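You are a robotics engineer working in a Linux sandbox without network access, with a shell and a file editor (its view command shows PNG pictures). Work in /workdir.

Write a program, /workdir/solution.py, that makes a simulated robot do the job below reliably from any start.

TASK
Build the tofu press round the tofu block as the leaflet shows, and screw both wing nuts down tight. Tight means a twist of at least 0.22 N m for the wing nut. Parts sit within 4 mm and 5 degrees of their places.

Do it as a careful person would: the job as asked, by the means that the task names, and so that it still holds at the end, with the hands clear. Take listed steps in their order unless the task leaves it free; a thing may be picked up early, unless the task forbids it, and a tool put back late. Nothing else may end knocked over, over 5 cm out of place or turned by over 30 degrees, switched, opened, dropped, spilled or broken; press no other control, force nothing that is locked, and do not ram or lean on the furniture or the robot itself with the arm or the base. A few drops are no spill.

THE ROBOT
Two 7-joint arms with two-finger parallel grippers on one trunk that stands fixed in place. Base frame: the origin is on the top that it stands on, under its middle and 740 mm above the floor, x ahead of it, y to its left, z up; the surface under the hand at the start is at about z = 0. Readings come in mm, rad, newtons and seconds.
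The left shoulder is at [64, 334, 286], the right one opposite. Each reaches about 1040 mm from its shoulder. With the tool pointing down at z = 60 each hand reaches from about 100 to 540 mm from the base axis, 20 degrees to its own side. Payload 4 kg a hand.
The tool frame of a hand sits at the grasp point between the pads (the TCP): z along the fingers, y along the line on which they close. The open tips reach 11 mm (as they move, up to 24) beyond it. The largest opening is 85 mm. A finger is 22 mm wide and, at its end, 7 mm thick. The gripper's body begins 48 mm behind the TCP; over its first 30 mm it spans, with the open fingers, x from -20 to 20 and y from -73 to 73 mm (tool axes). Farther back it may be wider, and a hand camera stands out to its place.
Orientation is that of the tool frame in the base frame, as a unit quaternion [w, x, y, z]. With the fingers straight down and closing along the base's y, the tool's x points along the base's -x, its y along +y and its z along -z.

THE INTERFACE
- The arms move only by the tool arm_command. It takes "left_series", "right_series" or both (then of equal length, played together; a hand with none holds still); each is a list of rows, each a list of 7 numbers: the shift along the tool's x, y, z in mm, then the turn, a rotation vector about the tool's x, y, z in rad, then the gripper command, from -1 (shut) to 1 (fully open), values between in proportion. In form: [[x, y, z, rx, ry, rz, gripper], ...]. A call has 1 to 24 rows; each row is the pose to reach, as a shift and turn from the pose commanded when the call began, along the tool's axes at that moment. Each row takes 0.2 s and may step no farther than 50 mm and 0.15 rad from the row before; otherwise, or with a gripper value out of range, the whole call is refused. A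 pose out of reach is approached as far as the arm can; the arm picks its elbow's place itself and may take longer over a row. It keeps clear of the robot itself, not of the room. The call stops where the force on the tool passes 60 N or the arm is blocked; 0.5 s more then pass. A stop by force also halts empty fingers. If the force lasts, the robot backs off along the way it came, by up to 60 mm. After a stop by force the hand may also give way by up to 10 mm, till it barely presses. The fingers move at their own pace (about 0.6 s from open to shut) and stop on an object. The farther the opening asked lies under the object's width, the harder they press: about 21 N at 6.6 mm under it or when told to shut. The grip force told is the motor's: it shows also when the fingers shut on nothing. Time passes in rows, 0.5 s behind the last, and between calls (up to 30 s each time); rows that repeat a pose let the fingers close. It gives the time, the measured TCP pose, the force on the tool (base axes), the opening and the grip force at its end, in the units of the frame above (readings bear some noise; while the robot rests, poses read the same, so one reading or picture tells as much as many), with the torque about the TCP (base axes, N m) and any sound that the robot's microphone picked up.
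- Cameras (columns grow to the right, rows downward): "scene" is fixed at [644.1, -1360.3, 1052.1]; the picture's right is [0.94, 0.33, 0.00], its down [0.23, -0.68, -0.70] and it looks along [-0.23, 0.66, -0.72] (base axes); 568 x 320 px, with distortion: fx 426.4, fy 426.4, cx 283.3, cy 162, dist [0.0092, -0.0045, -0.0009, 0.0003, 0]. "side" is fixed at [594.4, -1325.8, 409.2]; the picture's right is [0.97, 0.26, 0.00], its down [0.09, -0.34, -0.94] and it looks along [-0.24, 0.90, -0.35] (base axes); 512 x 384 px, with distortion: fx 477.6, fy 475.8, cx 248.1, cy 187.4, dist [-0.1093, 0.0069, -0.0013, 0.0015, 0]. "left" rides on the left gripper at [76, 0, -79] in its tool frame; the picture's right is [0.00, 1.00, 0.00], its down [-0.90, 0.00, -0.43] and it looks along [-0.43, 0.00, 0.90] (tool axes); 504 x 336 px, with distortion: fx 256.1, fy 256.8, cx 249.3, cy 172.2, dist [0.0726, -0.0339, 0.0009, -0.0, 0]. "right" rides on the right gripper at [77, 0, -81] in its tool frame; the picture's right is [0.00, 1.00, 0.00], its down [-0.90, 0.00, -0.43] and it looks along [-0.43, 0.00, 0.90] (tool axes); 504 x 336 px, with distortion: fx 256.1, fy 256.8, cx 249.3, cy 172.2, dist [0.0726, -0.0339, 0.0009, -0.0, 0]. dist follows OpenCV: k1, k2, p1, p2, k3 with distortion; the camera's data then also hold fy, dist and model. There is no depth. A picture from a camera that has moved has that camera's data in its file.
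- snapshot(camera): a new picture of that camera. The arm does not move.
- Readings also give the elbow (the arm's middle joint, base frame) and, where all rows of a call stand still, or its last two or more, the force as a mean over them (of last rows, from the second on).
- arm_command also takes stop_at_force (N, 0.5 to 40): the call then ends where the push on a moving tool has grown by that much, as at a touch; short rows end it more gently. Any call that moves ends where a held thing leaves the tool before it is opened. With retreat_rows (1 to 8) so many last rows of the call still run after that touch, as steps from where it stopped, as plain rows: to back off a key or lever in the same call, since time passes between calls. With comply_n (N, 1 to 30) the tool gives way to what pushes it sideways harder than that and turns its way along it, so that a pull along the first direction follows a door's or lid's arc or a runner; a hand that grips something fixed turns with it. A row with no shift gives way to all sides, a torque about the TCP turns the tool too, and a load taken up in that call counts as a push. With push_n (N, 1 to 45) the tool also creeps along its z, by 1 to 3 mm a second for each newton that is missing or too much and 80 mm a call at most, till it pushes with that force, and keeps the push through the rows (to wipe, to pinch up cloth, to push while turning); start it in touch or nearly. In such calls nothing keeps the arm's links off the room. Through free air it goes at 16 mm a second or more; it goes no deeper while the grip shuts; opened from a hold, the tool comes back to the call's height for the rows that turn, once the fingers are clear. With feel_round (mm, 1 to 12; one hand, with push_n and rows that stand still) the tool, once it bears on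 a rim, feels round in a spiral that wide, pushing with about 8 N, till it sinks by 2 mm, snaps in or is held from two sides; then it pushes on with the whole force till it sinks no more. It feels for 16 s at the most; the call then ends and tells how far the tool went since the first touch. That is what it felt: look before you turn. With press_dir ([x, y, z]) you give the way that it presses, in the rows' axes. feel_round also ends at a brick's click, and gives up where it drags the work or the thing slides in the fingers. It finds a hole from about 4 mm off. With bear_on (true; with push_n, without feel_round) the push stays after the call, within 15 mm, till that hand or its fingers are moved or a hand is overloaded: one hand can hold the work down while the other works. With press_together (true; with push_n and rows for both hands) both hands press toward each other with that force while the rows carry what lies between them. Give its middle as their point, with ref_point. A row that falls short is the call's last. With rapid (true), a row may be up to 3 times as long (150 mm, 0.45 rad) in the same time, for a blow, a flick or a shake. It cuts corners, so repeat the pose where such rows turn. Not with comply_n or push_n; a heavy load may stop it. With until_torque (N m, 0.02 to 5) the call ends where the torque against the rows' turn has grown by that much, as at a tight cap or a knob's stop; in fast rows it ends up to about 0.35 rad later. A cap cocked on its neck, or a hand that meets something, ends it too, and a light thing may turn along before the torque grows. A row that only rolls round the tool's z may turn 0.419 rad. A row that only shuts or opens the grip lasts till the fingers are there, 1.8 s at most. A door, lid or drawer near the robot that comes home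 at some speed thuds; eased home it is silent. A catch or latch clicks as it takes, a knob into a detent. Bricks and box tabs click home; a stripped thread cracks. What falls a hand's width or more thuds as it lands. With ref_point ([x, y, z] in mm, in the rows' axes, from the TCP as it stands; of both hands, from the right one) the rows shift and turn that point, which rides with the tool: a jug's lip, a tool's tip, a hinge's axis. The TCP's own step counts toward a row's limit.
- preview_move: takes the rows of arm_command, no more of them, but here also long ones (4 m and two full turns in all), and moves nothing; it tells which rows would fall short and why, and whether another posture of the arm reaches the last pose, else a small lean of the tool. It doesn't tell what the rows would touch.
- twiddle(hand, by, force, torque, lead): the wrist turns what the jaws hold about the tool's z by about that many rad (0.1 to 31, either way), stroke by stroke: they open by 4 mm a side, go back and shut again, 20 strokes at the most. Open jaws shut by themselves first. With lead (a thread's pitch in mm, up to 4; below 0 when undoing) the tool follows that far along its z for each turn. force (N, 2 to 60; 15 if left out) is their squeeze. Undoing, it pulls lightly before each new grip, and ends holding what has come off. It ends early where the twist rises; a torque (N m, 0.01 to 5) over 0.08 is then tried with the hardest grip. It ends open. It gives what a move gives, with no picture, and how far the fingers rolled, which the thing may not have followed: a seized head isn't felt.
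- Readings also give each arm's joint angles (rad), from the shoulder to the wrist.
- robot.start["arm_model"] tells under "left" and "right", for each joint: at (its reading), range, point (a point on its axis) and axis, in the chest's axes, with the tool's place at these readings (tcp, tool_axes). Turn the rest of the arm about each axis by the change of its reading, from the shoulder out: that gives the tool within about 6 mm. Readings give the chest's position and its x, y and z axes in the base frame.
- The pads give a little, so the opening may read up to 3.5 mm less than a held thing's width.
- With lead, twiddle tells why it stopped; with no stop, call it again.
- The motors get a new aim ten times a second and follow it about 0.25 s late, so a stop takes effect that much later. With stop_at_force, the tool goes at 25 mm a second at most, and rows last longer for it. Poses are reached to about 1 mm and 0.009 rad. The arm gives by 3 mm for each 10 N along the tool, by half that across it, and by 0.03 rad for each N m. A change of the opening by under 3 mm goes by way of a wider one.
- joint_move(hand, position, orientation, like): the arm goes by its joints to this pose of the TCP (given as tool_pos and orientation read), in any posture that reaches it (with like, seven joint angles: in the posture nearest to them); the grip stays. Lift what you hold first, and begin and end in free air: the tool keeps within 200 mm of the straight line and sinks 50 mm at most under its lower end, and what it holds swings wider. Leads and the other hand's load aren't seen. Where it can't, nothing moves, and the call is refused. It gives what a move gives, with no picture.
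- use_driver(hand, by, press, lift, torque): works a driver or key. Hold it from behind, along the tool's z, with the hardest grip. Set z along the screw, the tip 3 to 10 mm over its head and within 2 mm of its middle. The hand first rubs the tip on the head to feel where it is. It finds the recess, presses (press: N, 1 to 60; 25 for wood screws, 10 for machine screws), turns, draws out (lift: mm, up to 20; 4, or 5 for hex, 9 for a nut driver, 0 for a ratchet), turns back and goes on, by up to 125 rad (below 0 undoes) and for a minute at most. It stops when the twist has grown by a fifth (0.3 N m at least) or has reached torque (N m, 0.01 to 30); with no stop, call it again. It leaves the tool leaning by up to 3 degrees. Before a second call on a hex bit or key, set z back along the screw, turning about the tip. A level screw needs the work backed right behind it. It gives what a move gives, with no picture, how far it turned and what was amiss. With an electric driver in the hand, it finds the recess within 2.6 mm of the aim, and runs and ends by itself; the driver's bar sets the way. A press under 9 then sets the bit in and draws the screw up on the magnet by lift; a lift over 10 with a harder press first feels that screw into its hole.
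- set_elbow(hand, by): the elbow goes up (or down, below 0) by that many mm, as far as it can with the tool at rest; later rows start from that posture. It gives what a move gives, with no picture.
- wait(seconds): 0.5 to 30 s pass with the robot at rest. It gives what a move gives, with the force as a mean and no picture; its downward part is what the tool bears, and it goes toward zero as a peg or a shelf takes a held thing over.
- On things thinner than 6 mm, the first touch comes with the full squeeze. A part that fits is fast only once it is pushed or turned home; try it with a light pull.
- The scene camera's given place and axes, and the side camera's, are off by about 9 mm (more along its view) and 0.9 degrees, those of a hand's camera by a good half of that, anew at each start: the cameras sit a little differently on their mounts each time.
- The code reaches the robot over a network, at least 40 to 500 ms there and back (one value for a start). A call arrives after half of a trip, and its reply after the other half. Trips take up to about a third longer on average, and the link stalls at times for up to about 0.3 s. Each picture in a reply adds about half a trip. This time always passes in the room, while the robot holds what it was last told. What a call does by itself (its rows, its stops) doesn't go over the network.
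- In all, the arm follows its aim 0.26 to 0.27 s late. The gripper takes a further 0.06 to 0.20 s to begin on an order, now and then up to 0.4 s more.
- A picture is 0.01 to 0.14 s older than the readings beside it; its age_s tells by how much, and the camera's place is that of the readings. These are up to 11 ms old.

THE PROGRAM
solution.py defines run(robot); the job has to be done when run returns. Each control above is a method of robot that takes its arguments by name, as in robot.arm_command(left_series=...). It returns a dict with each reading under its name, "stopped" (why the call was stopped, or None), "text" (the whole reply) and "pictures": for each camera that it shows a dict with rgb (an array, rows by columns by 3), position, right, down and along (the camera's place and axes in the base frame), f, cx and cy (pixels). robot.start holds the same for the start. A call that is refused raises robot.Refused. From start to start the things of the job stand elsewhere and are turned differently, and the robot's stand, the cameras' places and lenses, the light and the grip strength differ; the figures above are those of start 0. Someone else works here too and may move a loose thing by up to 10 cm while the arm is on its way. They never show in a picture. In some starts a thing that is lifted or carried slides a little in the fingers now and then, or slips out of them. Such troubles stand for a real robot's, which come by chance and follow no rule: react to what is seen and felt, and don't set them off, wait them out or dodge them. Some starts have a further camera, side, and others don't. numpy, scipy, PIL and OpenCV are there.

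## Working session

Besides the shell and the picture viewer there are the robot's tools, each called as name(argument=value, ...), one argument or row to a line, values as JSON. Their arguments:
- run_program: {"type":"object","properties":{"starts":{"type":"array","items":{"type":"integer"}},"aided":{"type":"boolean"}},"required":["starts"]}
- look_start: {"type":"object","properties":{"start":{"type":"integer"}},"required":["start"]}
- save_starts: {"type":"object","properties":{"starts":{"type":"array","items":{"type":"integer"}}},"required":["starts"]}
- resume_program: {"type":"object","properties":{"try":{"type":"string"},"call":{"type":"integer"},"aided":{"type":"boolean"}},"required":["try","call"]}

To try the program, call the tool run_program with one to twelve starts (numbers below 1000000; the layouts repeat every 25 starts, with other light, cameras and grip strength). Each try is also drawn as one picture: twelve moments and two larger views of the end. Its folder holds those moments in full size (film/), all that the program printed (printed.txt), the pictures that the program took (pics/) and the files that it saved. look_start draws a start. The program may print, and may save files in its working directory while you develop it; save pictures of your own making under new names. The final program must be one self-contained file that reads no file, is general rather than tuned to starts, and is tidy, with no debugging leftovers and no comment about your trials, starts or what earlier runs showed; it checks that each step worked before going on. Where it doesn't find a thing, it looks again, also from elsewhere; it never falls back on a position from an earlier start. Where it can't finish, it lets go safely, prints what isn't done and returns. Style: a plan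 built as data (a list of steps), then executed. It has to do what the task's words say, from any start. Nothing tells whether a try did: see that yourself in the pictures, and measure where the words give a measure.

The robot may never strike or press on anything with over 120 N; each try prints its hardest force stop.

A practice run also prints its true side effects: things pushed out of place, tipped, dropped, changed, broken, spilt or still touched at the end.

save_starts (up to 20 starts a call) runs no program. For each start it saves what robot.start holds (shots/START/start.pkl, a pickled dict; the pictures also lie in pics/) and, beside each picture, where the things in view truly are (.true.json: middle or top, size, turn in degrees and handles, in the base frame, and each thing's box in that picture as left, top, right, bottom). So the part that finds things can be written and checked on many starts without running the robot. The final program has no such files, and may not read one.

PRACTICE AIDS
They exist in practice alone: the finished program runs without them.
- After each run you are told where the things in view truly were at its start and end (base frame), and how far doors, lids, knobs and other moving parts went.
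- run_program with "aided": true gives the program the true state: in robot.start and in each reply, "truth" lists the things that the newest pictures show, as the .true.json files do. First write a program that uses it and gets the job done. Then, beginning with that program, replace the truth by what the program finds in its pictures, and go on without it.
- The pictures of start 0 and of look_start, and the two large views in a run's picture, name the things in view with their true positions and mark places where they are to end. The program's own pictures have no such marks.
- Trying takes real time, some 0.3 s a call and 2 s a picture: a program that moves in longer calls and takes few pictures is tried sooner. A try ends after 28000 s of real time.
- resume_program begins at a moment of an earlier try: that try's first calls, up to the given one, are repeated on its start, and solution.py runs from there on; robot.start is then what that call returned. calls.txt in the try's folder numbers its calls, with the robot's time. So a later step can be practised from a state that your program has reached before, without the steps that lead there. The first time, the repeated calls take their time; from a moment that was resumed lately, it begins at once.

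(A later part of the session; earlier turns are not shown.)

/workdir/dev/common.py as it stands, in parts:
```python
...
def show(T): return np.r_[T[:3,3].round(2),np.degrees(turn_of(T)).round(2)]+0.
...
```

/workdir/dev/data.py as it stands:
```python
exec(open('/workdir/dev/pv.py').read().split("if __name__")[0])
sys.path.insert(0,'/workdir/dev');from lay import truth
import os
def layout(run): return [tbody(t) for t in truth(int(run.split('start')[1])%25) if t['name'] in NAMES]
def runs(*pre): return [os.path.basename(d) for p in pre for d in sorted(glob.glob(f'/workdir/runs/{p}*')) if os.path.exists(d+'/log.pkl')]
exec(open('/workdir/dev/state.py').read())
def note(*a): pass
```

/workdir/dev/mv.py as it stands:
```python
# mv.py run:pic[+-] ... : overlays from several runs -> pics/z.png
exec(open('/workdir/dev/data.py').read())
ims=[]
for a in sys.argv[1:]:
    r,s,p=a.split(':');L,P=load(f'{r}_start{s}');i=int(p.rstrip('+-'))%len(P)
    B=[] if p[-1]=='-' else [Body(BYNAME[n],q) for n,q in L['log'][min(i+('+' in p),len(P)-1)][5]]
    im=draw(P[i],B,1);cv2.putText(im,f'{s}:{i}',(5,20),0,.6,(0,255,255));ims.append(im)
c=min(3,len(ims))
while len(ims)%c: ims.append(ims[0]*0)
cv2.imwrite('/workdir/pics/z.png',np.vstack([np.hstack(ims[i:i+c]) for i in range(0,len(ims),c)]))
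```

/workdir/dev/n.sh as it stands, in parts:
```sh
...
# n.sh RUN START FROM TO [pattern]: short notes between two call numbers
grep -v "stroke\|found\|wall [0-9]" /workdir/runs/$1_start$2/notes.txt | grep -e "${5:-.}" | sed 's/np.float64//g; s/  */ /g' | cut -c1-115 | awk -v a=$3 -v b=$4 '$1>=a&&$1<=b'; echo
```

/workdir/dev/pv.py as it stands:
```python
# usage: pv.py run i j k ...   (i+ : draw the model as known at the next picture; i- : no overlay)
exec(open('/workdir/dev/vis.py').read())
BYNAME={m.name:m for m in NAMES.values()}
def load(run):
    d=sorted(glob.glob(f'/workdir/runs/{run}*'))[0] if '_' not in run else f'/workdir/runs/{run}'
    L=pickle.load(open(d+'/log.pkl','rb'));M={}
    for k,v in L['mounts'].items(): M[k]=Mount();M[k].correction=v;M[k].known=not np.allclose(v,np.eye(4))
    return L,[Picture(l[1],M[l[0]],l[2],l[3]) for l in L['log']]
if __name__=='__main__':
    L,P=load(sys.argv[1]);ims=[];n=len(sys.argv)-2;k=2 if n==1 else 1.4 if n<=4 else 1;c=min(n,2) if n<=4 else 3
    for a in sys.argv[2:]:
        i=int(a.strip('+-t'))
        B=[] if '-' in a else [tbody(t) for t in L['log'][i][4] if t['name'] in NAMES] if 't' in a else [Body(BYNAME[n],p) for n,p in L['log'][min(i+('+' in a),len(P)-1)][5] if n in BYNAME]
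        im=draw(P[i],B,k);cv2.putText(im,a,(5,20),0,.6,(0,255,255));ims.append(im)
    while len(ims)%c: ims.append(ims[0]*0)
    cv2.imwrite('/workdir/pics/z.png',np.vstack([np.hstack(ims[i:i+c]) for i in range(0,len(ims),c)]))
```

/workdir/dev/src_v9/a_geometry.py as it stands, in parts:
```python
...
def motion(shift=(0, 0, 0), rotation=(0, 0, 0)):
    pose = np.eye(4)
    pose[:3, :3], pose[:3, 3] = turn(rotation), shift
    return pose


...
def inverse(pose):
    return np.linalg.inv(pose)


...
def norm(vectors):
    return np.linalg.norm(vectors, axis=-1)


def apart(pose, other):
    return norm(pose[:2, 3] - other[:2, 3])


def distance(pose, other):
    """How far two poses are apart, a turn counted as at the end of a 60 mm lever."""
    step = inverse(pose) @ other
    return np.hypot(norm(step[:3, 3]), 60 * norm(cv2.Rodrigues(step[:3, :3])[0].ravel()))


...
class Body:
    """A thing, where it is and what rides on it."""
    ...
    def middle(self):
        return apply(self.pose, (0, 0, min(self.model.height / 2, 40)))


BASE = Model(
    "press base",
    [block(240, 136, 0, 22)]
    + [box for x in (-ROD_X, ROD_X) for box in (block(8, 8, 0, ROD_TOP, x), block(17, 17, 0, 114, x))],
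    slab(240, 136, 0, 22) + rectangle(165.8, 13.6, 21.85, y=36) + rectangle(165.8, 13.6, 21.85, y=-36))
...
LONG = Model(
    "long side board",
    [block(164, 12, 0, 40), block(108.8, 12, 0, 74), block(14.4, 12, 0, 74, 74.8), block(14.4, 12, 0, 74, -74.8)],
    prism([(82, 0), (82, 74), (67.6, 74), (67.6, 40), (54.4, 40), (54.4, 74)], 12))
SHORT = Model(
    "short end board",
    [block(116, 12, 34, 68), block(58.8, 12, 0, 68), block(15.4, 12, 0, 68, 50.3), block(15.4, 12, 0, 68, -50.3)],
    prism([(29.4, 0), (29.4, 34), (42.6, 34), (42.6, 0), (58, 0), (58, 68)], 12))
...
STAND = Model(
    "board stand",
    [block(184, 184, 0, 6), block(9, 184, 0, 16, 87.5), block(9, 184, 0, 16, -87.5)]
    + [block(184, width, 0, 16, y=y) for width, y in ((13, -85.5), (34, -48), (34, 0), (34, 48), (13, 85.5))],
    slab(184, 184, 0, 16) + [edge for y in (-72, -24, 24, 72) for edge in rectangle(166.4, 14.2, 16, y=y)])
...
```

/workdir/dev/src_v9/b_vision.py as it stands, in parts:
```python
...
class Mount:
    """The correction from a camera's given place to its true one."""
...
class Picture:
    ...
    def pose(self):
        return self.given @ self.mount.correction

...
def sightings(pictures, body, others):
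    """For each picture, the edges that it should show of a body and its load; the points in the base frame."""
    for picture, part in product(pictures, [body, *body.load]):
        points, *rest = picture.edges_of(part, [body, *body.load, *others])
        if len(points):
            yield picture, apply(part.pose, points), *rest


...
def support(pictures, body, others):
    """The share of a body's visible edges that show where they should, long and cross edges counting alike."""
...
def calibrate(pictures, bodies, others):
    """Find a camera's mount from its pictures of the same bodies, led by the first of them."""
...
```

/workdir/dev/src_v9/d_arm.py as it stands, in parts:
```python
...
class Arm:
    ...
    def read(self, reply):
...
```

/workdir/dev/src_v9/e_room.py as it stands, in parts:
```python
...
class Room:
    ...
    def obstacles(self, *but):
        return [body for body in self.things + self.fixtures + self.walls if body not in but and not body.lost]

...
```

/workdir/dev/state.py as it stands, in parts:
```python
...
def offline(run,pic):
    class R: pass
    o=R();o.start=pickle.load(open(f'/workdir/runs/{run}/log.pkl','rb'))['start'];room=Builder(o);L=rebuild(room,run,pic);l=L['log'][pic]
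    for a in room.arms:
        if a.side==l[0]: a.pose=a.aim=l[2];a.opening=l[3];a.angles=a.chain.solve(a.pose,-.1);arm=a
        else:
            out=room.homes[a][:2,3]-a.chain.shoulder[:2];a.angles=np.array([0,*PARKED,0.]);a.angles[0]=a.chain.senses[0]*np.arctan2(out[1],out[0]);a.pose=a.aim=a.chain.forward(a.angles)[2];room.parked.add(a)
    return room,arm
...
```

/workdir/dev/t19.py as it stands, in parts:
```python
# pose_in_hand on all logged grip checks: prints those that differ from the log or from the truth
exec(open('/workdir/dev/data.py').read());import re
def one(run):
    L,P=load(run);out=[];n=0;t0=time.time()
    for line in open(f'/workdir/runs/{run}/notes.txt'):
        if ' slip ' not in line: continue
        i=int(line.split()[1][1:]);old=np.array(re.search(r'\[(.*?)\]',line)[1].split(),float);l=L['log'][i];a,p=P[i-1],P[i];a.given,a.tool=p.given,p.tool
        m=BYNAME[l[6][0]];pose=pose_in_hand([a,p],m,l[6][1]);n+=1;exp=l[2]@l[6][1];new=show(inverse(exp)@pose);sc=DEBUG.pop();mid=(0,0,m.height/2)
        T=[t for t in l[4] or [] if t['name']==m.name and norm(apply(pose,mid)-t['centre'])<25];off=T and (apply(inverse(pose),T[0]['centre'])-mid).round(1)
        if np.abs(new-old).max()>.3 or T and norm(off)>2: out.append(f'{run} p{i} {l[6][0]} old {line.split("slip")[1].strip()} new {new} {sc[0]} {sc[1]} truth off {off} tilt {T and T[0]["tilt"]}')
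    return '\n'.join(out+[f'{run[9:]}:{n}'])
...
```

run_program(
  starts=[700,701,704,705,706,707,711,714,715,716,718,724],
)

```text
start 700: the program ran to its end; ended at 1369 s after 569 calls; force stops 0; side effects: none; picture: runs/036_start700/film.png
truly, at the start (base frame, mm): drain board middle [204.0, -39.0, 8.0], turned 50.0 degrees; tofu block middle [688.0, -701.0, 18.0], turned -149.0 degrees; long side board middle [517.0, -470.0, 43.0], turned 34.0 degrees; long side board middle [557.0, -443.0, 43.0], turned 34.0 degrees; short end board middle [438.0, -524.0, 40.0], turned 34.0 degrees; short end board middle [478.0, -497.0, 40.0], turned 34.0 degrees; pressing lid middle [234.0, -399.0, 20.0], turned -134.0 degrees; cross bar middle [239.0, -148.0, 8.0], turned 49.0 degrees; wing nut middle [247.0, -495.0, 11.0], turned -133.0 degrees; wing nut middle [132.0, -150.0, 11.0], turned -13.0 degrees; tofu press leaflet middle [465.0, 0.0, 133.0], turned -45.0 degrees; board stand middle [498.0, -483.0, 8.0], turned -56.0 degrees; oblong saucer middle [619.0, -604.0, 5.0], turned 45.0 degrees; press base middle [368.0, -269.0, 71.0], turned -45.0 degrees
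truly, at the end (base frame, mm): drain board middle [368.0, -268.0, 30.0], turned -45.0 degrees; tofu block middle [368.0, -268.0, 56.0], turned -44.0 degrees; long side board middle [342.0, -293.0, 53.0], turned 45.0 degrees; long side board middle [393.0, -243.0, 53.0], turned 45.0 degrees; short end board middle [324.0, -225.0, 56.0], turned 135.0 degrees; short end board middle [410.0, -311.0, 56.0], turned -45.0 degrees; pressing lid middle [367.0, -268.0, 94.0], turned -45.0 degrees; cross bar middle [367.0, -269.0, 122.0], turned -45.0 degrees; wing nut middle [437.0, -339.0, 140.0], turned -133.0 degrees; wing nut middle [297.0, -199.0, 140.0], turned -70.0 degrees
stand the near long board in its groove: the long side board slipped out of the fingers
The press is built and both wing nuts are tight.

start 701: the program ran to its end; ended at 1404 s after 562 calls; force stops 0; side effects: none; picture: runs/036_start701/film.png
truly, at the start (base frame, mm): drain board middle [276.0, 12.0, 8.0], turned -154.0 degrees; tofu block middle [631.0, -668.0, 18.0], turned 43.0 degrees; long side board middle [582.0, -382.0, 43.0], turned 48.0 degrees; long side board middle [614.0, -346.0, 43.0], turned 48.0 degrees; short end board middle [517.0, -452.0, 40.0], turned 48.0 degrees; short end board middle [550.0, -417.0, 40.0], turned 48.0 degrees; pressing lid middle [232.0, -302.0, 20.0], turned 48.0 degrees; cross bar middle [274.0, -129.0, 8.0], turned 50.0 degrees; wing nut middle [285.0, -406.0, 11.0], turned -89.0 degrees; wing nut middle [174.0, -262.0, 11.0], turned -119.0 degrees; tofu press leaflet middle [656.0, -128.0, 133.0], turned -50.0 degrees; press base middle [403.0, -233.0, 71.0], turned -45.0 degrees; oblong saucer middle [528.0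, -675.0, 5.0], turned 80.0 degrees; board stand middle [566.0, -399.0, 8.0], turned -42.0 degrees
truly, at the end (base frame, mm): drain board middle [402.0, -234.0, 30.0], turned 134.0 degrees; tofu block middle [402.0, -233.0, 56.0], turned 134.0 degrees; long side board middle [376.0, -259.0, 53.0], turned 44.0 degrees; long side board middle [428.0, -209.0, 53.0], turned 44.0 degrees; short end board middle [359.0, -190.0, 56.0], turned 134.0 degrees; short end board middle [445.0, -278.0, 56.0], turned -46.0 degrees; pressing lid middle [402.0, -233.0, 94.0], turned 134.0 degrees; cross bar middle [402.0, -234.0, 122.0], turned -45.0 degrees; wing nut middle [472.0, -304.0, 140.0], turned -161.0 degrees; wing nut middle [333.0, -163.0, 140.0], turned -165.0 degrees
set the drain board on the dowels: the drain board slipped out of the fingers
stand the near long board in its groove: the long side board slipped out of the fingers
The press is built and both wing nuts are tight.

start 704: the program ran to its end; ended at 1288 s after 510 calls; force stops 0; side effects: none; picture: runs/036_start704/film.png
truly, at the start (base frame, mm): drain board middle [398.0, 252.0, 8.0], turned 120.0 degrees; tofu block middle [545.0, -383.0, 18.0], turned 67.0 degrees; long side board middle [342.0, -337.0, 43.0], turned -1.0 degrees; long side board middle [390.0, -338.0, 43.0], turned -1.0 degrees; short end board middle [246.0, -335.0, 40.0], turned -1.0 degrees; short end board middle [294.0, -336.0, 40.0], turned -1.0 degrees; pressing lid middle [248.0, -124.0, 20.0], turned -89.0 degrees; cross bar middle [296.0, 114.0, 8.0], turned 2.0 degrees; wing nut middle [120.0, 9.0, 11.0], turned -170.0 degrees; wing nut middle [171.0, -293.0, 11.0], turned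 131.0 degrees; press base middle [370.0, -100.0, 71.0], turned -90.0 degrees; tofu press leaflet middle [584.0, -25.0, 133.0], turned -91.0 degrees; board stand middle [318.0, -336.0, 8.0], turned -91.0 degrees; oblong saucer middle [310.0, -515.0, 5.0], turned 0.0 degrees
truly, at the end (base frame, mm): drain board middle [369.0, -99.0, 30.0], turned 90.0 degrees; tofu block middle [370.0, -99.0, 56.0], turned 90.0 degrees; long side board middle [333.0, -99.0, 53.0], turned 0.0 degrees; long side board middle [405.0, -99.0, 53.0], turned 0.0 degrees; short end board middle [370.0, -38.0, 56.0], turned 90.0 degrees; short end board middle [368.0, -160.0, 56.0], turned 90.0 degrees; pressing lid middle [369.0, -98.0, 94.0], turned -90.0 degrees; cross bar middle [368.0, -99.0, 122.0], turned -90.0 degrees; wing nut middle [370.0, -1.0, 140.0], turned 152.0 degrees; wing nut middle [369.0, -199.0, 140.0], turned 92.0 degrees
The press is built and both wing nuts are tight.

start 705: the program ran to its end; ended at 1106 s after 487 calls; force stops 0; side effects: none; picture: runs/036_start705/film.png
truly, at the start (base frame, mm): drain board middle [349.0, 323.0, 8.0], turned 21.0 degrees; tofu block middle [280.0, -441.0, 22.0], turned -7.0 degrees; long side board middle [337.0, -242.0, 43.0], turned -4.0 degrees; long side board middle [385.0, -245.0, 43.0], turned -4.0 degrees; short end board middle [241.0, -236.0, 40.0], turned -4.0 degrees; short end board middle [289.0, -239.0, 40.0], turned -4.0 degrees; pressing lid middle [246.0, -17.0, 20.0], turned -93.0 degrees; cross bar middle [117.0, 85.0, 8.0], turned 179.0 degrees; wing nut middle [128.0, -78.0, 11.0], turned 153.0 degrees; wing nut middle [489.0, -28.0, 11.0], turned 112.0 degrees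; board stand middle [313.0, -240.0, 8.0], turned -94.0 degrees; press base middle [370.0, 0.0, 71.0], turned -90.0 degrees; tofu press leaflet middle [632.0, -27.0, 133.0], turned -86.0 degrees; oblong saucer middle [280.0, -441.0, 5.0], turned -4.0 degrees
truly, at the end (base frame, mm): drain board middle [370.0, 1.0, 30.0], turned -90.0 degrees; tofu block middle [370.0, 0.0, 56.0], turned 90.0 degrees; long side board middle [333.0, 0.0, 53.0], turned 0.0 degrees; long side board middle [405.0, 0.0, 53.0], turned 0.0 degrees; short end board middle [369.0, 61.0, 56.0], turned -90.0 degrees; short end board middle [369.0, -62.0, 56.0], turned -90.0 degrees; pressing lid middle [369.0, 1.0, 94.0], turned -90.0 degrees; cross bar middle [369.0, 0.0, 122.0], turned 90.0 degrees; wing nut middle [370.0, 99.0, 140.0], turned 153.0 degrees; wing nut middle [370.0, -99.0, 140.0], turned 34.0 degrees
The press is built and both wing nuts are tight.

start 706: the program ran to its end; ended at 1093 s after 474 calls; force stops 0; side effects: none; picture: runs/036_start706/film.png
truly, at the start (base frame, mm): drain board middle [425.0, 310.0, 8.0], turned -147.0 degrees; tofu block middle [427.0, -437.0, 22.0], turned 19.0 degrees; long side board middle [335.0, -245.0, 43.0], turned -4.0 degrees; long side board middle [382.0, -248.0, 43.0], turned -4.0 degrees; short end board middle [239.0, -238.0, 40.0], turned -4.0 degrees; short end board middle [287.0, -241.0, 40.0], turned -4.0 degrees; pressing lid middle [233.0, -65.0, 20.0], turned 89.0 degrees; cross bar middle [348.0, 192.0, 8.0], turned -7.0 degrees; wing nut middle [107.0, 11.0, 11.0], turned -21.0 degrees; wing nut middle [78.0, 65.0, 11.0], turned -164.0 degrees; tofu press leaflet middle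 [633.0, -106.0, 133.0], turned -93.0 degrees; press base middle [370.0, 0.0, 71.0], turned -90.0 degrees; board stand middle [311.0, -243.0, 8.0], turned -94.0 degrees; oblong saucer middle [427.0, -437.0, 5.0], turned 22.0 degrees
truly, at the end (base frame, mm): drain board middle [370.0, 0.0, 30.0], turned 90.0 degrees; tofu block middle [371.0, 0.0, 56.0], turned 89.0 degrees; long side board middle [334.0, 0.0, 53.0], turned 0.0 degrees; long side board middle [406.0, 0.0, 53.0], turned -1.0 degrees; short end board middle [371.0, 61.0, 56.0], turned -90.0 degrees; short end board middle [369.0, -62.0, 56.0], turned -90.0 degrees; pressing lid middle [371.0, 0.0, 94.0], turned 89.0 degrees; cross bar middle [370.0, 0.0, 122.0], turned -90.0 degrees; wing nut middle [369.0, -99.0, 140.0], turned 92.0 degrees; wing nut middle [370.0, 99.0, 140.0], turned -178.0 degrees
The press is built and both wing nuts are tight.

start 707: the program ran to its end; ended at 1364 s after 509 calls; force stops 0; side effects: none; picture: runs/036_start707/film.png
truly, at the start (base frame, mm): drain board middle [126.0, -66.0, 8.0], turned -173.0 degrees; tofu block middle [706.0, -523.0, 22.0], turned 44.0 degrees; long side board middle [608.0, -382.0, 43.0], turned 45.0 degrees; long side board middle [642.0, -348.0, 43.0], turned 45.0 degrees; short end board middle [540.0, -450.0, 40.0], turned 45.0 degrees; short end board middle [574.0, -416.0, 40.0], turned 45.0 degrees; pressing lid middle [383.0, -572.0, 20.0], turned 119.0 degrees; cross bar middle [253.0, -130.0, 8.0], turned 45.0 degrees; wing nut middle [242.0, 7.0, 11.0], turned 122.0 degrees; wing nut middle [293.0, -386.0, 11.0], turned 92.0 degrees; tofu press leaflet middle [624.0, -45.0, 133.0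], turned -52.0 degrees; press base middle [438.0, -198.0, 71.0], turned -45.0 degrees; board stand middle [591.0, -399.0, 8.0], turned -45.0 degrees; oblong saucer middle [706.0, -523.0, 5.0], turned 47.0 degrees
truly, at the end (base frame, mm): drain board middle [438.0, -198.0, 30.0], turned 135.0 degrees; tofu block middle [438.0, -199.0, 56.0], turned 135.0 degrees; long side board middle [412.0, -223.0, 53.0], turned 45.0 degrees; long side board middle [463.0, -173.0, 53.0], turned 45.0 degrees; short end board middle [394.0, -154.0, 56.0], turned 135.0 degrees; short end board middle [481.0, -241.0, 56.0], turned 135.0 degrees; pressing lid middle [438.0, -198.0, 94.0], turned 135.0 degrees; cross bar middle [438.0, -199.0, 122.0], turned -45.0 degrees; wing nut middle [368.0, -128.0, 140.0], turned 49.0 degrees; wing nut middle [508.0, -269.0, 140.0], turned 49.0 degrees
set the drain board on the dowels: the drain board slipped out of the fingers
stand the far long board in its groove: the long side board slipped out of the fingers
put the second wing nut on its rod: the wing nut does not show under the hand
The press is built and both wing nuts are tight.

start 711: the program ran to its end; ended at 1889 s after 801 calls; force stops 0; side effects: none; picture: runs/036_start711/film.png
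truly, at the start (base frame, mm): drain board middle [172.0, -20.0, 8.0], turned 131.0 degrees; tofu block middle [791.0, -457.0, 18.0], turned 139.0 degrees; long side board middle [576.0, -406.0, 43.0], turned 42.0 degrees; long side board middle [612.0, -374.0, 43.0], turned 42.0 degrees; short end board middle [505.0, -471.0, 40.0], turned 42.0 degrees; short end board middle [540.0, -438.0, 40.0], turned 42.0 degrees; pressing lid middle [283.0, -433.0, 20.0], turned -49.0 degrees; cross bar middle [290.0, -112.0, 8.0], turned 37.0 degrees; wing nut middle [162.0, -311.0, 11.0], turned -72.0 degrees; wing nut middle [284.0, -318.0, 11.0], turned -149.0 degrees; board stand middle [558.0, -422.0, 8.0], turned -48.0 degrees; tofu press leaflet middle [656.0, -170.0, 133.0], turned -38.0 degrees; press base middle [403.0, -233.0, 71.0], turned -45.0 degrees; oblong saucer middle [654.0, -569.0, 5.0], turned 45.0 degrees
truly, at the end (base frame, mm): drain board middle [403.0, -233.0, 30.0], turned 135.0 degrees; tofu block middle [403.0, -233.0, 56.0], turned 135.0 degrees; long side board middle [428.0, -207.0, 53.0], turned 45.0 degrees; long side board middle [377.0, -258.0, 53.0], turned 45.0 degrees; short end board middle [360.0, -189.0, 56.0], turned 135.0 degrees; short end board middle [446.0, -276.0, 56.0], turned -45.0 degrees; pressing lid middle [402.0, -232.0, 94.0], turned -45.0 degrees; cross bar middle [403.0, -232.0, 122.0], turned -45.0 degrees; wing nut middle [333.0, -163.0, 140.0], turned -162.0 degrees; wing nut middle [473.0, -303.0, 140.0], turned 139.0 degrees
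slide the cross bar over the rods: the press has been moved
slide the cross bar over the rods: the press has been moved
slide the cross bar over the rods: the press has been moved
slide the cross bar over the rods: the press has been moved
slide the cross bar over the rods: the press has been moved
slide the cross bar over the rods: the press has been moved
slide the cross bar over the rods: the press has been moved
slide the cross bar over the rods: the press has been moved
slide the cross bar over the rods: the cross bar does not show under the hand
The press is built and both wing nuts are tight.

start 714: the program ran to its end; ended at 1103 s after 492 calls; force stops 0; side effects: none; picture: runs/036_start714/film.png
truly, at the start (base frame, mm): drain board middle [188.0, -28.0, 8.0], turned -61.0 degrees; tofu block middle [365.0, -532.0, 18.0], turned -58.0 degrees; long side board middle [589.0, -396.0, 43.0], turned 42.0 degrees; long side board middle [625.0, -364.0, 43.0], turned 42.0 degrees; short end board middle [517.0, -459.0, 40.0], turned 42.0 degrees; short end board middle [553.0, -428.0, 40.0], turned 42.0 degrees; pressing lid middle [391.0, -316.0, 20.0], turned -47.0 degrees; cross bar middle [151.0, -142.0, 8.0], turned -28.0 degrees; wing nut middle [285.0, -409.0, 11.0], turned 103.0 degrees; wing nut middle [328.0, -33.0, 11.0], turned -37.0 degrees; tofu press leaflet middle [547.0, 54.0, 133.0], turned -34.0 degrees; board stand middle [571.0, -412.0, 8.0], turned -48.0 degrees; oblong saucer middle [690.0, -534.0, 5.0], turned 45.0 degrees; press base middle [438.0, -198.0, 71.0], turned -45.0 degrees
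truly, at the end (base frame, mm): drain board middle [440.0, -198.0, 30.0], turned -45.0 degrees; tofu block middle [438.0, -198.0, 56.0], turned -45.0 degrees; long side board middle [414.0, -223.0, 53.0], turned 45.0 degrees; long side board middle [465.0, -173.0, 53.0], turned 45.0 degrees; short end board middle [397.0, -155.0, 56.0], turned 135.0 degrees; short end board middle [482.0, -241.0, 56.0], turned 135.0 degrees; pressing lid middle [439.0, -198.0, 94.0], turned -45.0 degrees; cross bar middle [439.0, -198.0, 122.0], turned -45.0 degrees; wing nut middle [509.0, -268.0, 140.0], turned 78.0 degrees; wing nut middle [369.0, -128.0, 140.0], turned -134.0 degrees
The press is built and both wing nuts are tight.

start 715: the program ran to its end; ended at 1420 s after 545 calls; force stops 0; side effects: none; picture: runs/036_start715/film.png
truly, at the start (base frame, mm): drain board middle [695.0, 160.0, 8.0], turned -38.0 degrees; tofu block middle [204.0, 79.0, 22.0], turned -90.0 degrees; long side board middle [408.0, -38.0, 43.0], turned -82.0 degrees; long side board middle [414.0, -85.0, 43.0], turned -82.0 degrees; short end board middle [396.0, 57.0, 40.0], turned -82.0 degrees; short end board middle [402.0, 10.0, 40.0], turned -82.0 degrees; pressing lid middle [534.0, 216.0, 20.0], turned -41.0 degrees; cross bar middle [838.0, 15.0, 8.0], turned -73.0 degrees; wing nut middle [841.0, 189.0, 11.0], turned 166.0 degrees; wing nut middle [598.0, 97.0, 11.0], turned -124.0 degrees; board stand middle [405.0, -14.0, 8.0], turned -172.0 degrees; oblong saucer middle [204.0, 79.0, 5.0], turned -87.0 degrees; press base middle [650.0, -20.0, 71.0], turned 180.0 degrees; tofu press leaflet middle [682.0, -254.0, 133.0], turned 178.0 degrees
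truly, at the end (base frame, mm): drain board middle [651.0, -20.0, 30.0], turned 0.0 degrees; tofu block middle [651.0, -20.0, 56.0], turned -180.0 degrees; long side board middle [651.0, 16.0, 53.0], turned -90.0 degrees; long side board middle [651.0, -56.0, 53.0], turned -90.0 degrees; short end board middle [712.0, -20.0, 56.0], turned -180.0 degrees; short end board middle [590.0, -20.0, 56.0], turned 0.0 degrees; pressing lid middle [652.0, -20.0, 94.0], turned 0.0 degrees; cross bar middle [651.0, -21.0, 122.0], turned 0.0 degrees; wing nut middle [749.0, -20.0, 140.0], turned 124.0 degrees; wing nut middle [551.0, -20.0, 140.0], turned -116.0 degrees
slot the first short board over them: the short end board slipped out of the fingers
The press is built and both wing nuts are tight.

start 716: the program ran to its end; ended at 1368 s after 572 calls; force stops 0; side effects: none; picture: runs/036_start716/film.png
truly, at the start (base frame, mm): drain board middle [200.0, 125.0, 8.0], turned 149.0 degrees; tofu block middle [626.0, -504.0, 22.0], turned 46.0 degrees; long side board middle [526.0, -330.0, 43.0], turned 47.0 degrees; long side board middle [559.0, -295.0, 43.0], turned 47.0 degrees; short end board middle [461.0, -400.0, 40.0], turned 47.0 degrees; short end board middle [493.0, -365.0, 40.0], turned 47.0 degrees; pressing lid middle [258.0, -485.0, 20.0], turned 19.0 degrees; cross bar middle [208.0, -26.0, 8.0], turned 40.0 degrees; wing nut middle [181.0, -243.0, 11.0], turned 161.0 degrees; wing nut middle [187.0, -348.0, 11.0], turned -163.0 degrees; tofu press leaflet middle [567.0, -78.0, 133.0], turned -40.0 degrees; board stand middle [510.0, -347.0, 8.0], turned -43.0 degrees; oblong saucer middle [626.0, -504.0, 5.0],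 turned 49.0 degrees; press base middle [332.0, -163.0, 71.0], turned -45.0 degrees
truly, at the end (base frame, mm): drain board middle [333.0, -162.0, 30.0], turned 134.0 degrees; tofu block middle [333.0, -163.0, 56.0], turned 134.0 degrees; long side board middle [306.0, -187.0, 53.0], turned 45.0 degrees; long side board middle [357.0, -137.0, 53.0], turned 45.0 degrees; short end board middle [289.0, -119.0, 56.0], turned 135.0 degrees; short end board middle [375.0, -205.0, 56.0], turned -45.0 degrees; pressing lid middle [332.0, -162.0, 94.0], turned -45.0 degrees; cross bar middle [332.0, -161.0, 122.0], turned -46.0 degrees; wing nut middle [402.0, -233.0, 140.0], turned 138.0 degrees; wing nut middle [263.0, -92.0, 140.0], turned 168.0 degrees
slide the cross bar over the rods: the cross bar does not show under the hand
The press is built and both wing nuts are tight.

start 718: the program ran to its end; ended at 1343 s after 553 calls; force stops 0; side effects: none; picture: runs/036_start718/film.png
truly, at the start (base frame, mm): drain board middle [96.0, -69.0, 8.0], turned -32.0 degrees; tofu block middle [664.0, -610.0, 22.0], turned -115.0 degrees; long side board middle [564.0, -403.0, 43.0], turned 48.0 degrees; long side board middle [596.0, -367.0, 43.0], turned 48.0 degrees; short end board middle [499.0, -474.0, 40.0], turned 48.0 degrees; short end board middle [531.0, -438.0, 40.0], turned 48.0 degrees; pressing lid middle [175.0, -382.0, 20.0], turned -35.0 degrees; cross bar middle [256.0, -127.0, 8.0], turned 34.0 degrees; wing nut middle [344.0, -516.0, 11.0], turned 65.0 degrees; wing nut middle [542.0, -186.0, 11.0], turned 91.0 degrees; tofu press leaflet middle [615.0, -56.0, 133.0], turned -47.0 degrees; board stand middle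 [547.0, -421.0, 8.0], turned -42.0 degrees; oblong saucer middle [651.0, -623.0, 5.0], turned 64.0 degrees; press base middle [403.0, -233.0, 71.0], turned -45.0 degrees
truly, at the end (base frame, mm): drain board middle [402.0, -233.0, 30.0], turned 135.0 degrees; tofu block middle [402.0, -233.0, 56.0], turned -45.0 degrees; long side board middle [377.0, -258.0, 53.0], turned 45.0 degrees; long side board middle [428.0, -208.0, 53.0], turned 45.0 degrees; short end board middle [359.0, -189.0, 56.0], turned 135.0 degrees; short end board middle [445.0, -276.0, 56.0], turned -45.0 degrees; pressing lid middle [402.0, -234.0, 94.0], turned -45.0 degrees; cross bar middle [402.0, -233.0, 122.0], turned -45.0 degrees; wing nut middle [333.0, -163.0, 140.0], turned 107.0 degrees; wing nut middle [472.0, -304.0, 140.0], turned 19.0 degrees
set the drain board on the dowels: the drain board slipped out of the fingers
The press is built and both wing nuts are tight.

start 724: the program ran to its end; ended at 1431 s after 596 calls; force stops 0; side effects: none; picture: runs/036_start724/film.png
truly, at the start (base frame, mm): drain board middle [162.0, 20.0, 8.0], turned -130.0 degrees; tofu block middle [585.0, -535.0, 22.0], turned 67.0 degrees; long side board middle [505.0, -320.0, 43.0], turned 44.0 degrees; long side board middle [540.0, -287.0, 43.0], turned 44.0 degrees; short end board middle [437.0, -387.0, 40.0], turned 44.0 degrees; short end board middle [471.0, -353.0, 40.0], turned 44.0 degrees; pressing lid middle [256.0, -231.0, 20.0], turned -90.0 degrees; cross bar middle [233.0, -26.0, 8.0], turned -137.0 degrees; wing nut middle [88.0, -95.0, 11.0], turned 74.0 degrees; wing nut middle [114.0, -202.0, 11.0], turned 144.0 degrees; tofu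 press leaflet middle [506.0, 89.0, 133.0], turned -42.0 degrees; press base middle [368.0, -127.0, 71.0], turned -45.0 degrees; oblong saucer middle [585.0, -535.0, 5.0], turned 70.0 degrees; board stand middle [488.0, -337.0, 8.0], turned -46.0 degrees
truly, at the end (base frame, mm): drain board middle [367.0, -127.0, 30.0], turned 135.0 degrees; tofu block middle [368.0, -127.0, 56.0], turned 135.0 degrees; long side board middle [342.0, -152.0, 53.0], turned 45.0 degrees; long side board middle [393.0, -101.0, 53.0], turned 45.0 degrees; short end board middle [325.0, -82.0, 56.0], turned -45.0 degrees; short end board middle [411.0, -169.0, 56.0], turned -45.0 degrees; pressing lid middle [369.0, -125.0, 94.0], turned -45.0 degrees; cross bar middle [368.0, -125.0, 122.0], turned 135.0 degrees; wing nut middle [298.0, -56.0, 140.0], turned 78.0 degrees; wing nut middle [438.0, -197.0, 140.0], turned 107.0 degrees
set the drain board on the dowels: the drain board slipped out of the fingers
put the first wing nut on its rod: the wing nut slipped out of the fingers
The press is built and both wing nuts are tight.
```

```bash
cd /workdir; grep -A28 -m1 "slide the cross bar" runs/036_start711/notes.txt | sed 's/np.float64//g; s/  */ /g' | cut -c1-130; grep "follow press" runs/036_start711/notes.txt | awk '{printf "%s:%s ", $2, $NF}'
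```

```text
231 p49 slide the cross bar over the rods
234 p50 recognise cross bar [-0.31 0. 0. 0. 0. 0.02] [(0.93, 1.0), (0.75, 0.52), (0.71, 0.38)]
234 p50 grasp right 3.4 37 30
239 p51 near 1.0
241 p51 shut 30.1 [-1.3 -0.1 1.8]
242 p52 near 0.94
250 p54 slip [ 0.01 0.33 0.17 0.02 -0.08 0.15] 0.92 0.92 30.1
250 p54 follow press base [0. 0. 0.] 0.0
257 p56 slip [0.23 0.3 0.23 0.02 0.04 0.11] 0.96 0.96 30.1
260 p56 peck [0.07 0.08 0.34 0.01 0.07 0.02] [-0.1 0.3 0.7] the force
267 p57 recognise press base None [(0.37, 0.3)]
267 p57 TROUBLE the press has been moved
268 p57 slide the cross bar over the rods
271 p58 recognise cross bar [-0.17 0.47 0. 0. 0. -0.17] [(0.93, 1.0), (0.76, 0.4), (0.73, 0.39)]
271 p58 grasp right 3.4 37 30
276 p59 near 1.0
278 p59 shut 30.1 [-1.1 0. 1.1]
279 p60 near 0.97
287 p62 slip [ 0.15 0.15 0.4 0. -0.09 0.01] 0.9 0.9 30.1
287 p62 follow press base [0. 0. 0.] 0.0
294 p64 slip [0.2 0.36 0.1 0.02 0.09 0.02] 0.96 0.96 30.1
297 p64 peck [-0.42 -0.18 -0.1 -0.13 0.12 -0.19] [ 0.8 -0.2 -0.1] the force
304 p65 recognise press base None [(0.38, 0.28)]
304 p65 TROUBLE the press has been moved
305 p65 slide the cross bar over the rods
308 p66 recognise cross bar [-0.44 -0.03 0. 0. 0. -0.26] [(0.93, 1.0), (0.76, 0.51), (0.73, 0.38)]
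308 p66 grasp right 3.1 37 30
313 p67 near 1.0
315 p67 shut 30.2 [-0.3 0.2 -0.1]
p12:0.93 p13:1.0 p18:0.96 p19:0.99 p24:0.87 p25:0.99 p30:0.87 p31:0.9 p36:0.95 p37:0.9 p42:0.86 p43:0.85 p48:0.87 p49:0.93 p54:0.0 p62:0.0 p70:0.0 p78:0.0 p86:0.0 p94:0.0 p102:0.0 p110:0.0 p120:0.94 p121:0.87 p126:0.83 p127:0.87 p128:0.88 p129:0.84 p134:0.83 p135:0.87 p136:0.89 p137:0.85 
```

```bash
cd /workdir && OMP_NUM_THREADS=1 python3 dev/mv.py 036:711:54 036:711:70 036:711:120; grep " grasp " runs/036_start711/notes.txt | sed -n 8,18p | tr '\n' ';'; echo; for f in runs/02[789]_*/notes.txt runs/03[46]*/notes.txt; do grep -B1 'follow press' $f | grep -A1 ' slip ' | grep follow | awk -v f=$f '$NF<0.7{printf "%s %s %s; ", substr(f,6,12), $2, $NF}' ; done
```

```text
234 p50  grasp right 3.4 37 30;271 p58  grasp right 3.4 37 30;308 p66  grasp right 3.1 37 30;345 p74  grasp right 3.3 37 30;382 p82  grasp right 3.5 37 30;419 p90  grasp right 3.5 37 30;456 p98  grasp right 3.6 37 30;493 p106  grasp right 3.5 37 30;530 p114  grasp right 3.6 37 30;540 p116  grasp right 0.1 0 30;573 p122  grasp right 1.1 15 46;
027_start412 p56 0.66; 027_start423 p31 0.67; 029_start330 p49 0.69; 029_start330 p51 0.65; 029_start330 p58 0.67; 029_start330 p60 0.69; 029_start330 p62 0.69; 029_start333 p139 0.67; 034_start617 p52 0.68; 034_start620 p69 0.68; 034_start622 p74 0.67; 036_start711 p54 0.0; 036_start711 p62 0.0; 036_start711 p70 0.0; 036_start711 p78 0.0; 036_start711 p86 0.0; 036_start711 p94 0.0; 036_start711 p102 0.0; 036_start711 p110 0.0; 036_start724 p51 0.66; 036_start724 p90 0.69; 
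```

View /workdir/pics/z.png

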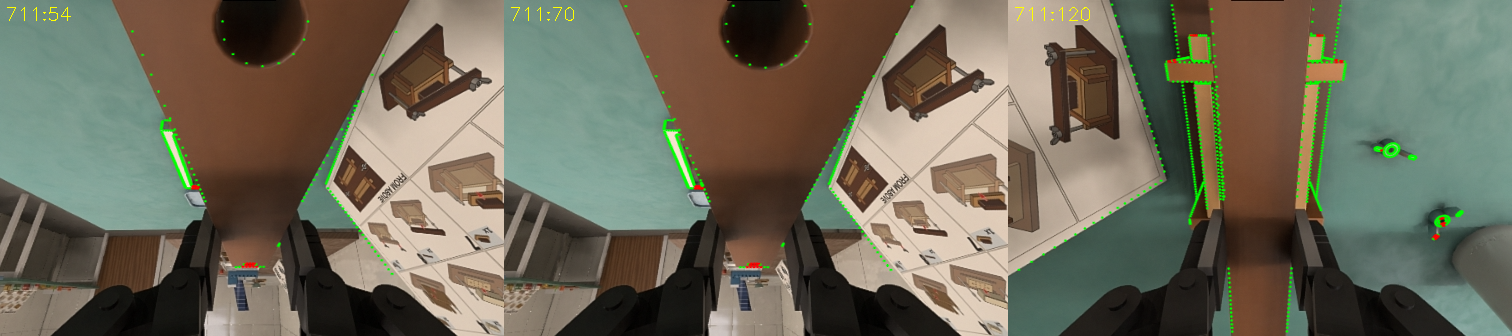

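```bash
cd /workdir && cat > dev/t20.py <<'EOF'
# number of press edge samples in view at each follow
exec(open('/workdir/dev/data.py').read());import re
def one(run):
    L,P=load(run);out=[]
    for line in open(f'/workdir/runs/{run}/notes.txt'):
        if 'follow' not in line: continue
        i=int(line.split()[1][1:]);l=L['log'][i];T=[Body(BYNAME[n],p) for n,p in l[5]];press='press' in line
        base=[b for b in T if b.model is (BASE if press else STAND)][0];held=l[6] and min((b for b in T if b.model.name==l[6][0]),key=lambda b:norm(b.middle()-l[2][:3,3]))
        base.load=[b for b in T if b is not held and (b.pose[2,3]>12 and apart(b.pose,base.pose)<105 if press else b.model in(LONG,SHORT) and b.pose[2,3]<8)]
        n=sum(len(s[1]) for s in sightings([P[i]],base,[b for b in T if b is not base and b not in base.load]))
        out.append((n,run,i,base.model.name[:5],l[6] and l[6][0],re.sub(' +',' ',line[line.index('['):]).strip()))
    return out
from multiprocessing import Pool
R=sorted(sum(Pool(2).map(one,runs(*sys.argv[1:])),[]),key=lambda r:r[0]);print(len(R),np.percentile([r[0] for r in R],[1,5,25,50]))
for r in R[:26]: print(*r)
EOF
OMP_NUM_THREADS=1 python3 dev/t20.py 027 028 029 034 036
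```

```text
1621 [158. 189. 517. 813.]
0 036_start711 54 press cross bar [0. 0. 0.] 0.0
0 036_start711 62 press cross bar [0. 0. 0.] 0.0
0 036_start711 70 press cross bar [0. 0. 0.] 0.0
0 036_start711 78 press cross bar [0. 0. 0.] 0.0
0 036_start711 86 press cross bar [0. 0. 0.] 0.0
0 036_start711 94 press cross bar [0. 0. 0.] 0.0
0 036_start711 102 press cross bar [0. 0. 0.] 0.0
0 036_start711 110 press cross bar [0. 0. 0.] 0.0
26 029_start336 56 press cross bar [-0.36 0.1 0.06] 0.88
31 028_start511 54 press cross bar [-0.38 0.43 0. ] 0.88
94 027_start417 58 press cross bar [0.29 0.31 0.21] 0.99
134 028_start505 12 press drain board [-0.15 -0.2 -0.01] 0.9
134 036_start716 80 press wing nut [-0.5 -0.42 -0.08] 0.77
146 029_start333 15 press drain board [-0.42 0.3 -0.09] 0.89
152 027_start421 18 press tofu block [-0.12 0.15 0. ] 0.92
157 027_start409 22 press drain board [ 0.1 -0.13 -0.19] 0.93
158 034_start613 18 press tofu block [-0.78 -0.42 0.06] 0.93
158 034_start621 18 press tofu block [-0.08 0.21 -0.02] 0.94
158 036_start716 12 press drain board [-0.2 0.5 -0.1] 1.0
160 028_start516 12 press drain board [0.79 0.33 0.13] 0.97
160 029_start330 23 press drain board [0.18 0.65 0.1 ] 0.88
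160 034_start612 12 press drain board [-0.44 -0.01 -0.06] 0.99
161 029_start336 12 press drain board [ 0.23 -0.11 -0.05] 0.97
161 029_start348 24 press drain board [ 0.87 -0.04 0.04] 0.99
161 034_start620 17 press drain board [-0.07 0.17 0.04] 1.0
162 027_start412 85 press wing nut [ 0.77 -0.04 0.04] 0.89
```

```bash
cd /workdir && cat runs/02[789]_*/notes.txt runs/03[46]*/notes.txt | grep "tight after" | awk '{print $5}' | sort -n | uniq -c | tr '\n' ';'; echo; cat runs/02[789]_*/notes.txt runs/03[46]*/notes.txt | grep " mount left" | awk '{printf "%.2f ", $NF}'; echo;  cat runs/02[789]_*/notes.txt runs/03[46]*/notes.txt | grep " mount right" | awk '{printf "%.2f\n", $NF}' | sort | head -5 | tr '\n' ' '; echo; cat > dev/t21.py <<'EOF'
# second arm's calibration, replayed: t21.py RUNS
exec(open('/workdir/dev/data.py').read());import re
def one(job):
    run,i,extra=job;L,P=load(run);room,arm=offline(run,i-3);m=Mount();pics=P[i-3:i+1];true=L['mounts'][arm.side];B=room.base.pose
    rng=np.random.default_rng(i+extra);E=motion(rng.normal(0,(4,4,9)),rng.normal(0,.007,3)) if extra else true
    for p in pics: p.given=p.given@true@inverse(E);p.mount=m
    try: calibrate(pics,[room.base,room.stand],room.obstacles())
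    except Trouble: return run,i,extra,0,99,show(E)
    return run,i,extra,round(support(pics,room.base,room.obstacles()),2),round(distance(m.correction,E),1),show(E)
J=[(r,int(l.split()[1][1:]),e) for r in runs(*sys.argv[1:]) for l in open(f'/workdir/runs/{r}/notes.txt') if ' mount left' in l for e in range(4)]
from multiprocessing import Pool
R=Pool(2).map(one,J);print(len(R),'cases; median off',np.median([r[4] for r in R]))
for r in R:
    if r[4]>1.5 or r[3]<.7: print(*r)
EOF
time OMP_NUM_THREADS=1 python3 dev/t21.py 028 034 036
```

```text
    100 12;     11 13;
0.82 0.85 0.99 0.86 0.79 1.00 0.89 0.79 0.85 0.83 0.83 0.88 0.99 0.78 0.99 0.91 0.88 1.00 0.89 1.00 0.81 0.89 0.99 0.86 0.83 1.00 0.52 0.87 0.87 0.82 0.99 0.83 0.88 0.83 0.85 0.99 0.80 1.00 0.72 
0.96 0.96 0.97 0.97 0.97 
100 cases; median off 0.0
028_start514 55 3 0.73 2.6 [ -2.3    0.37 -19.01  -0.56  -0.3   -0.09]
034_start612 67 2 0.32 15.5 [ 2.86  1.35 23.96 -0.4  -0.64  0.42]
034_start612 67 3 0.57 0.9 [-0.33 -4.05  8.16 -0.18  0.56 -0.59]
034_start620 58 0 0.51 4.6 [-3.68 -0.53 16.59 -0.56 -0.03 -0.43]
036_start716 67 2 0.46 8.9 [ 2.86  1.35 23.96 -0.4  -0.64  0.42]
036_start724 68 1 0 99 [ 2.86  1.35 23.96 -0.4  -0.64  0.42]
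real	3m8.008s
user	5m43.332s
sys	0m8.263s
```

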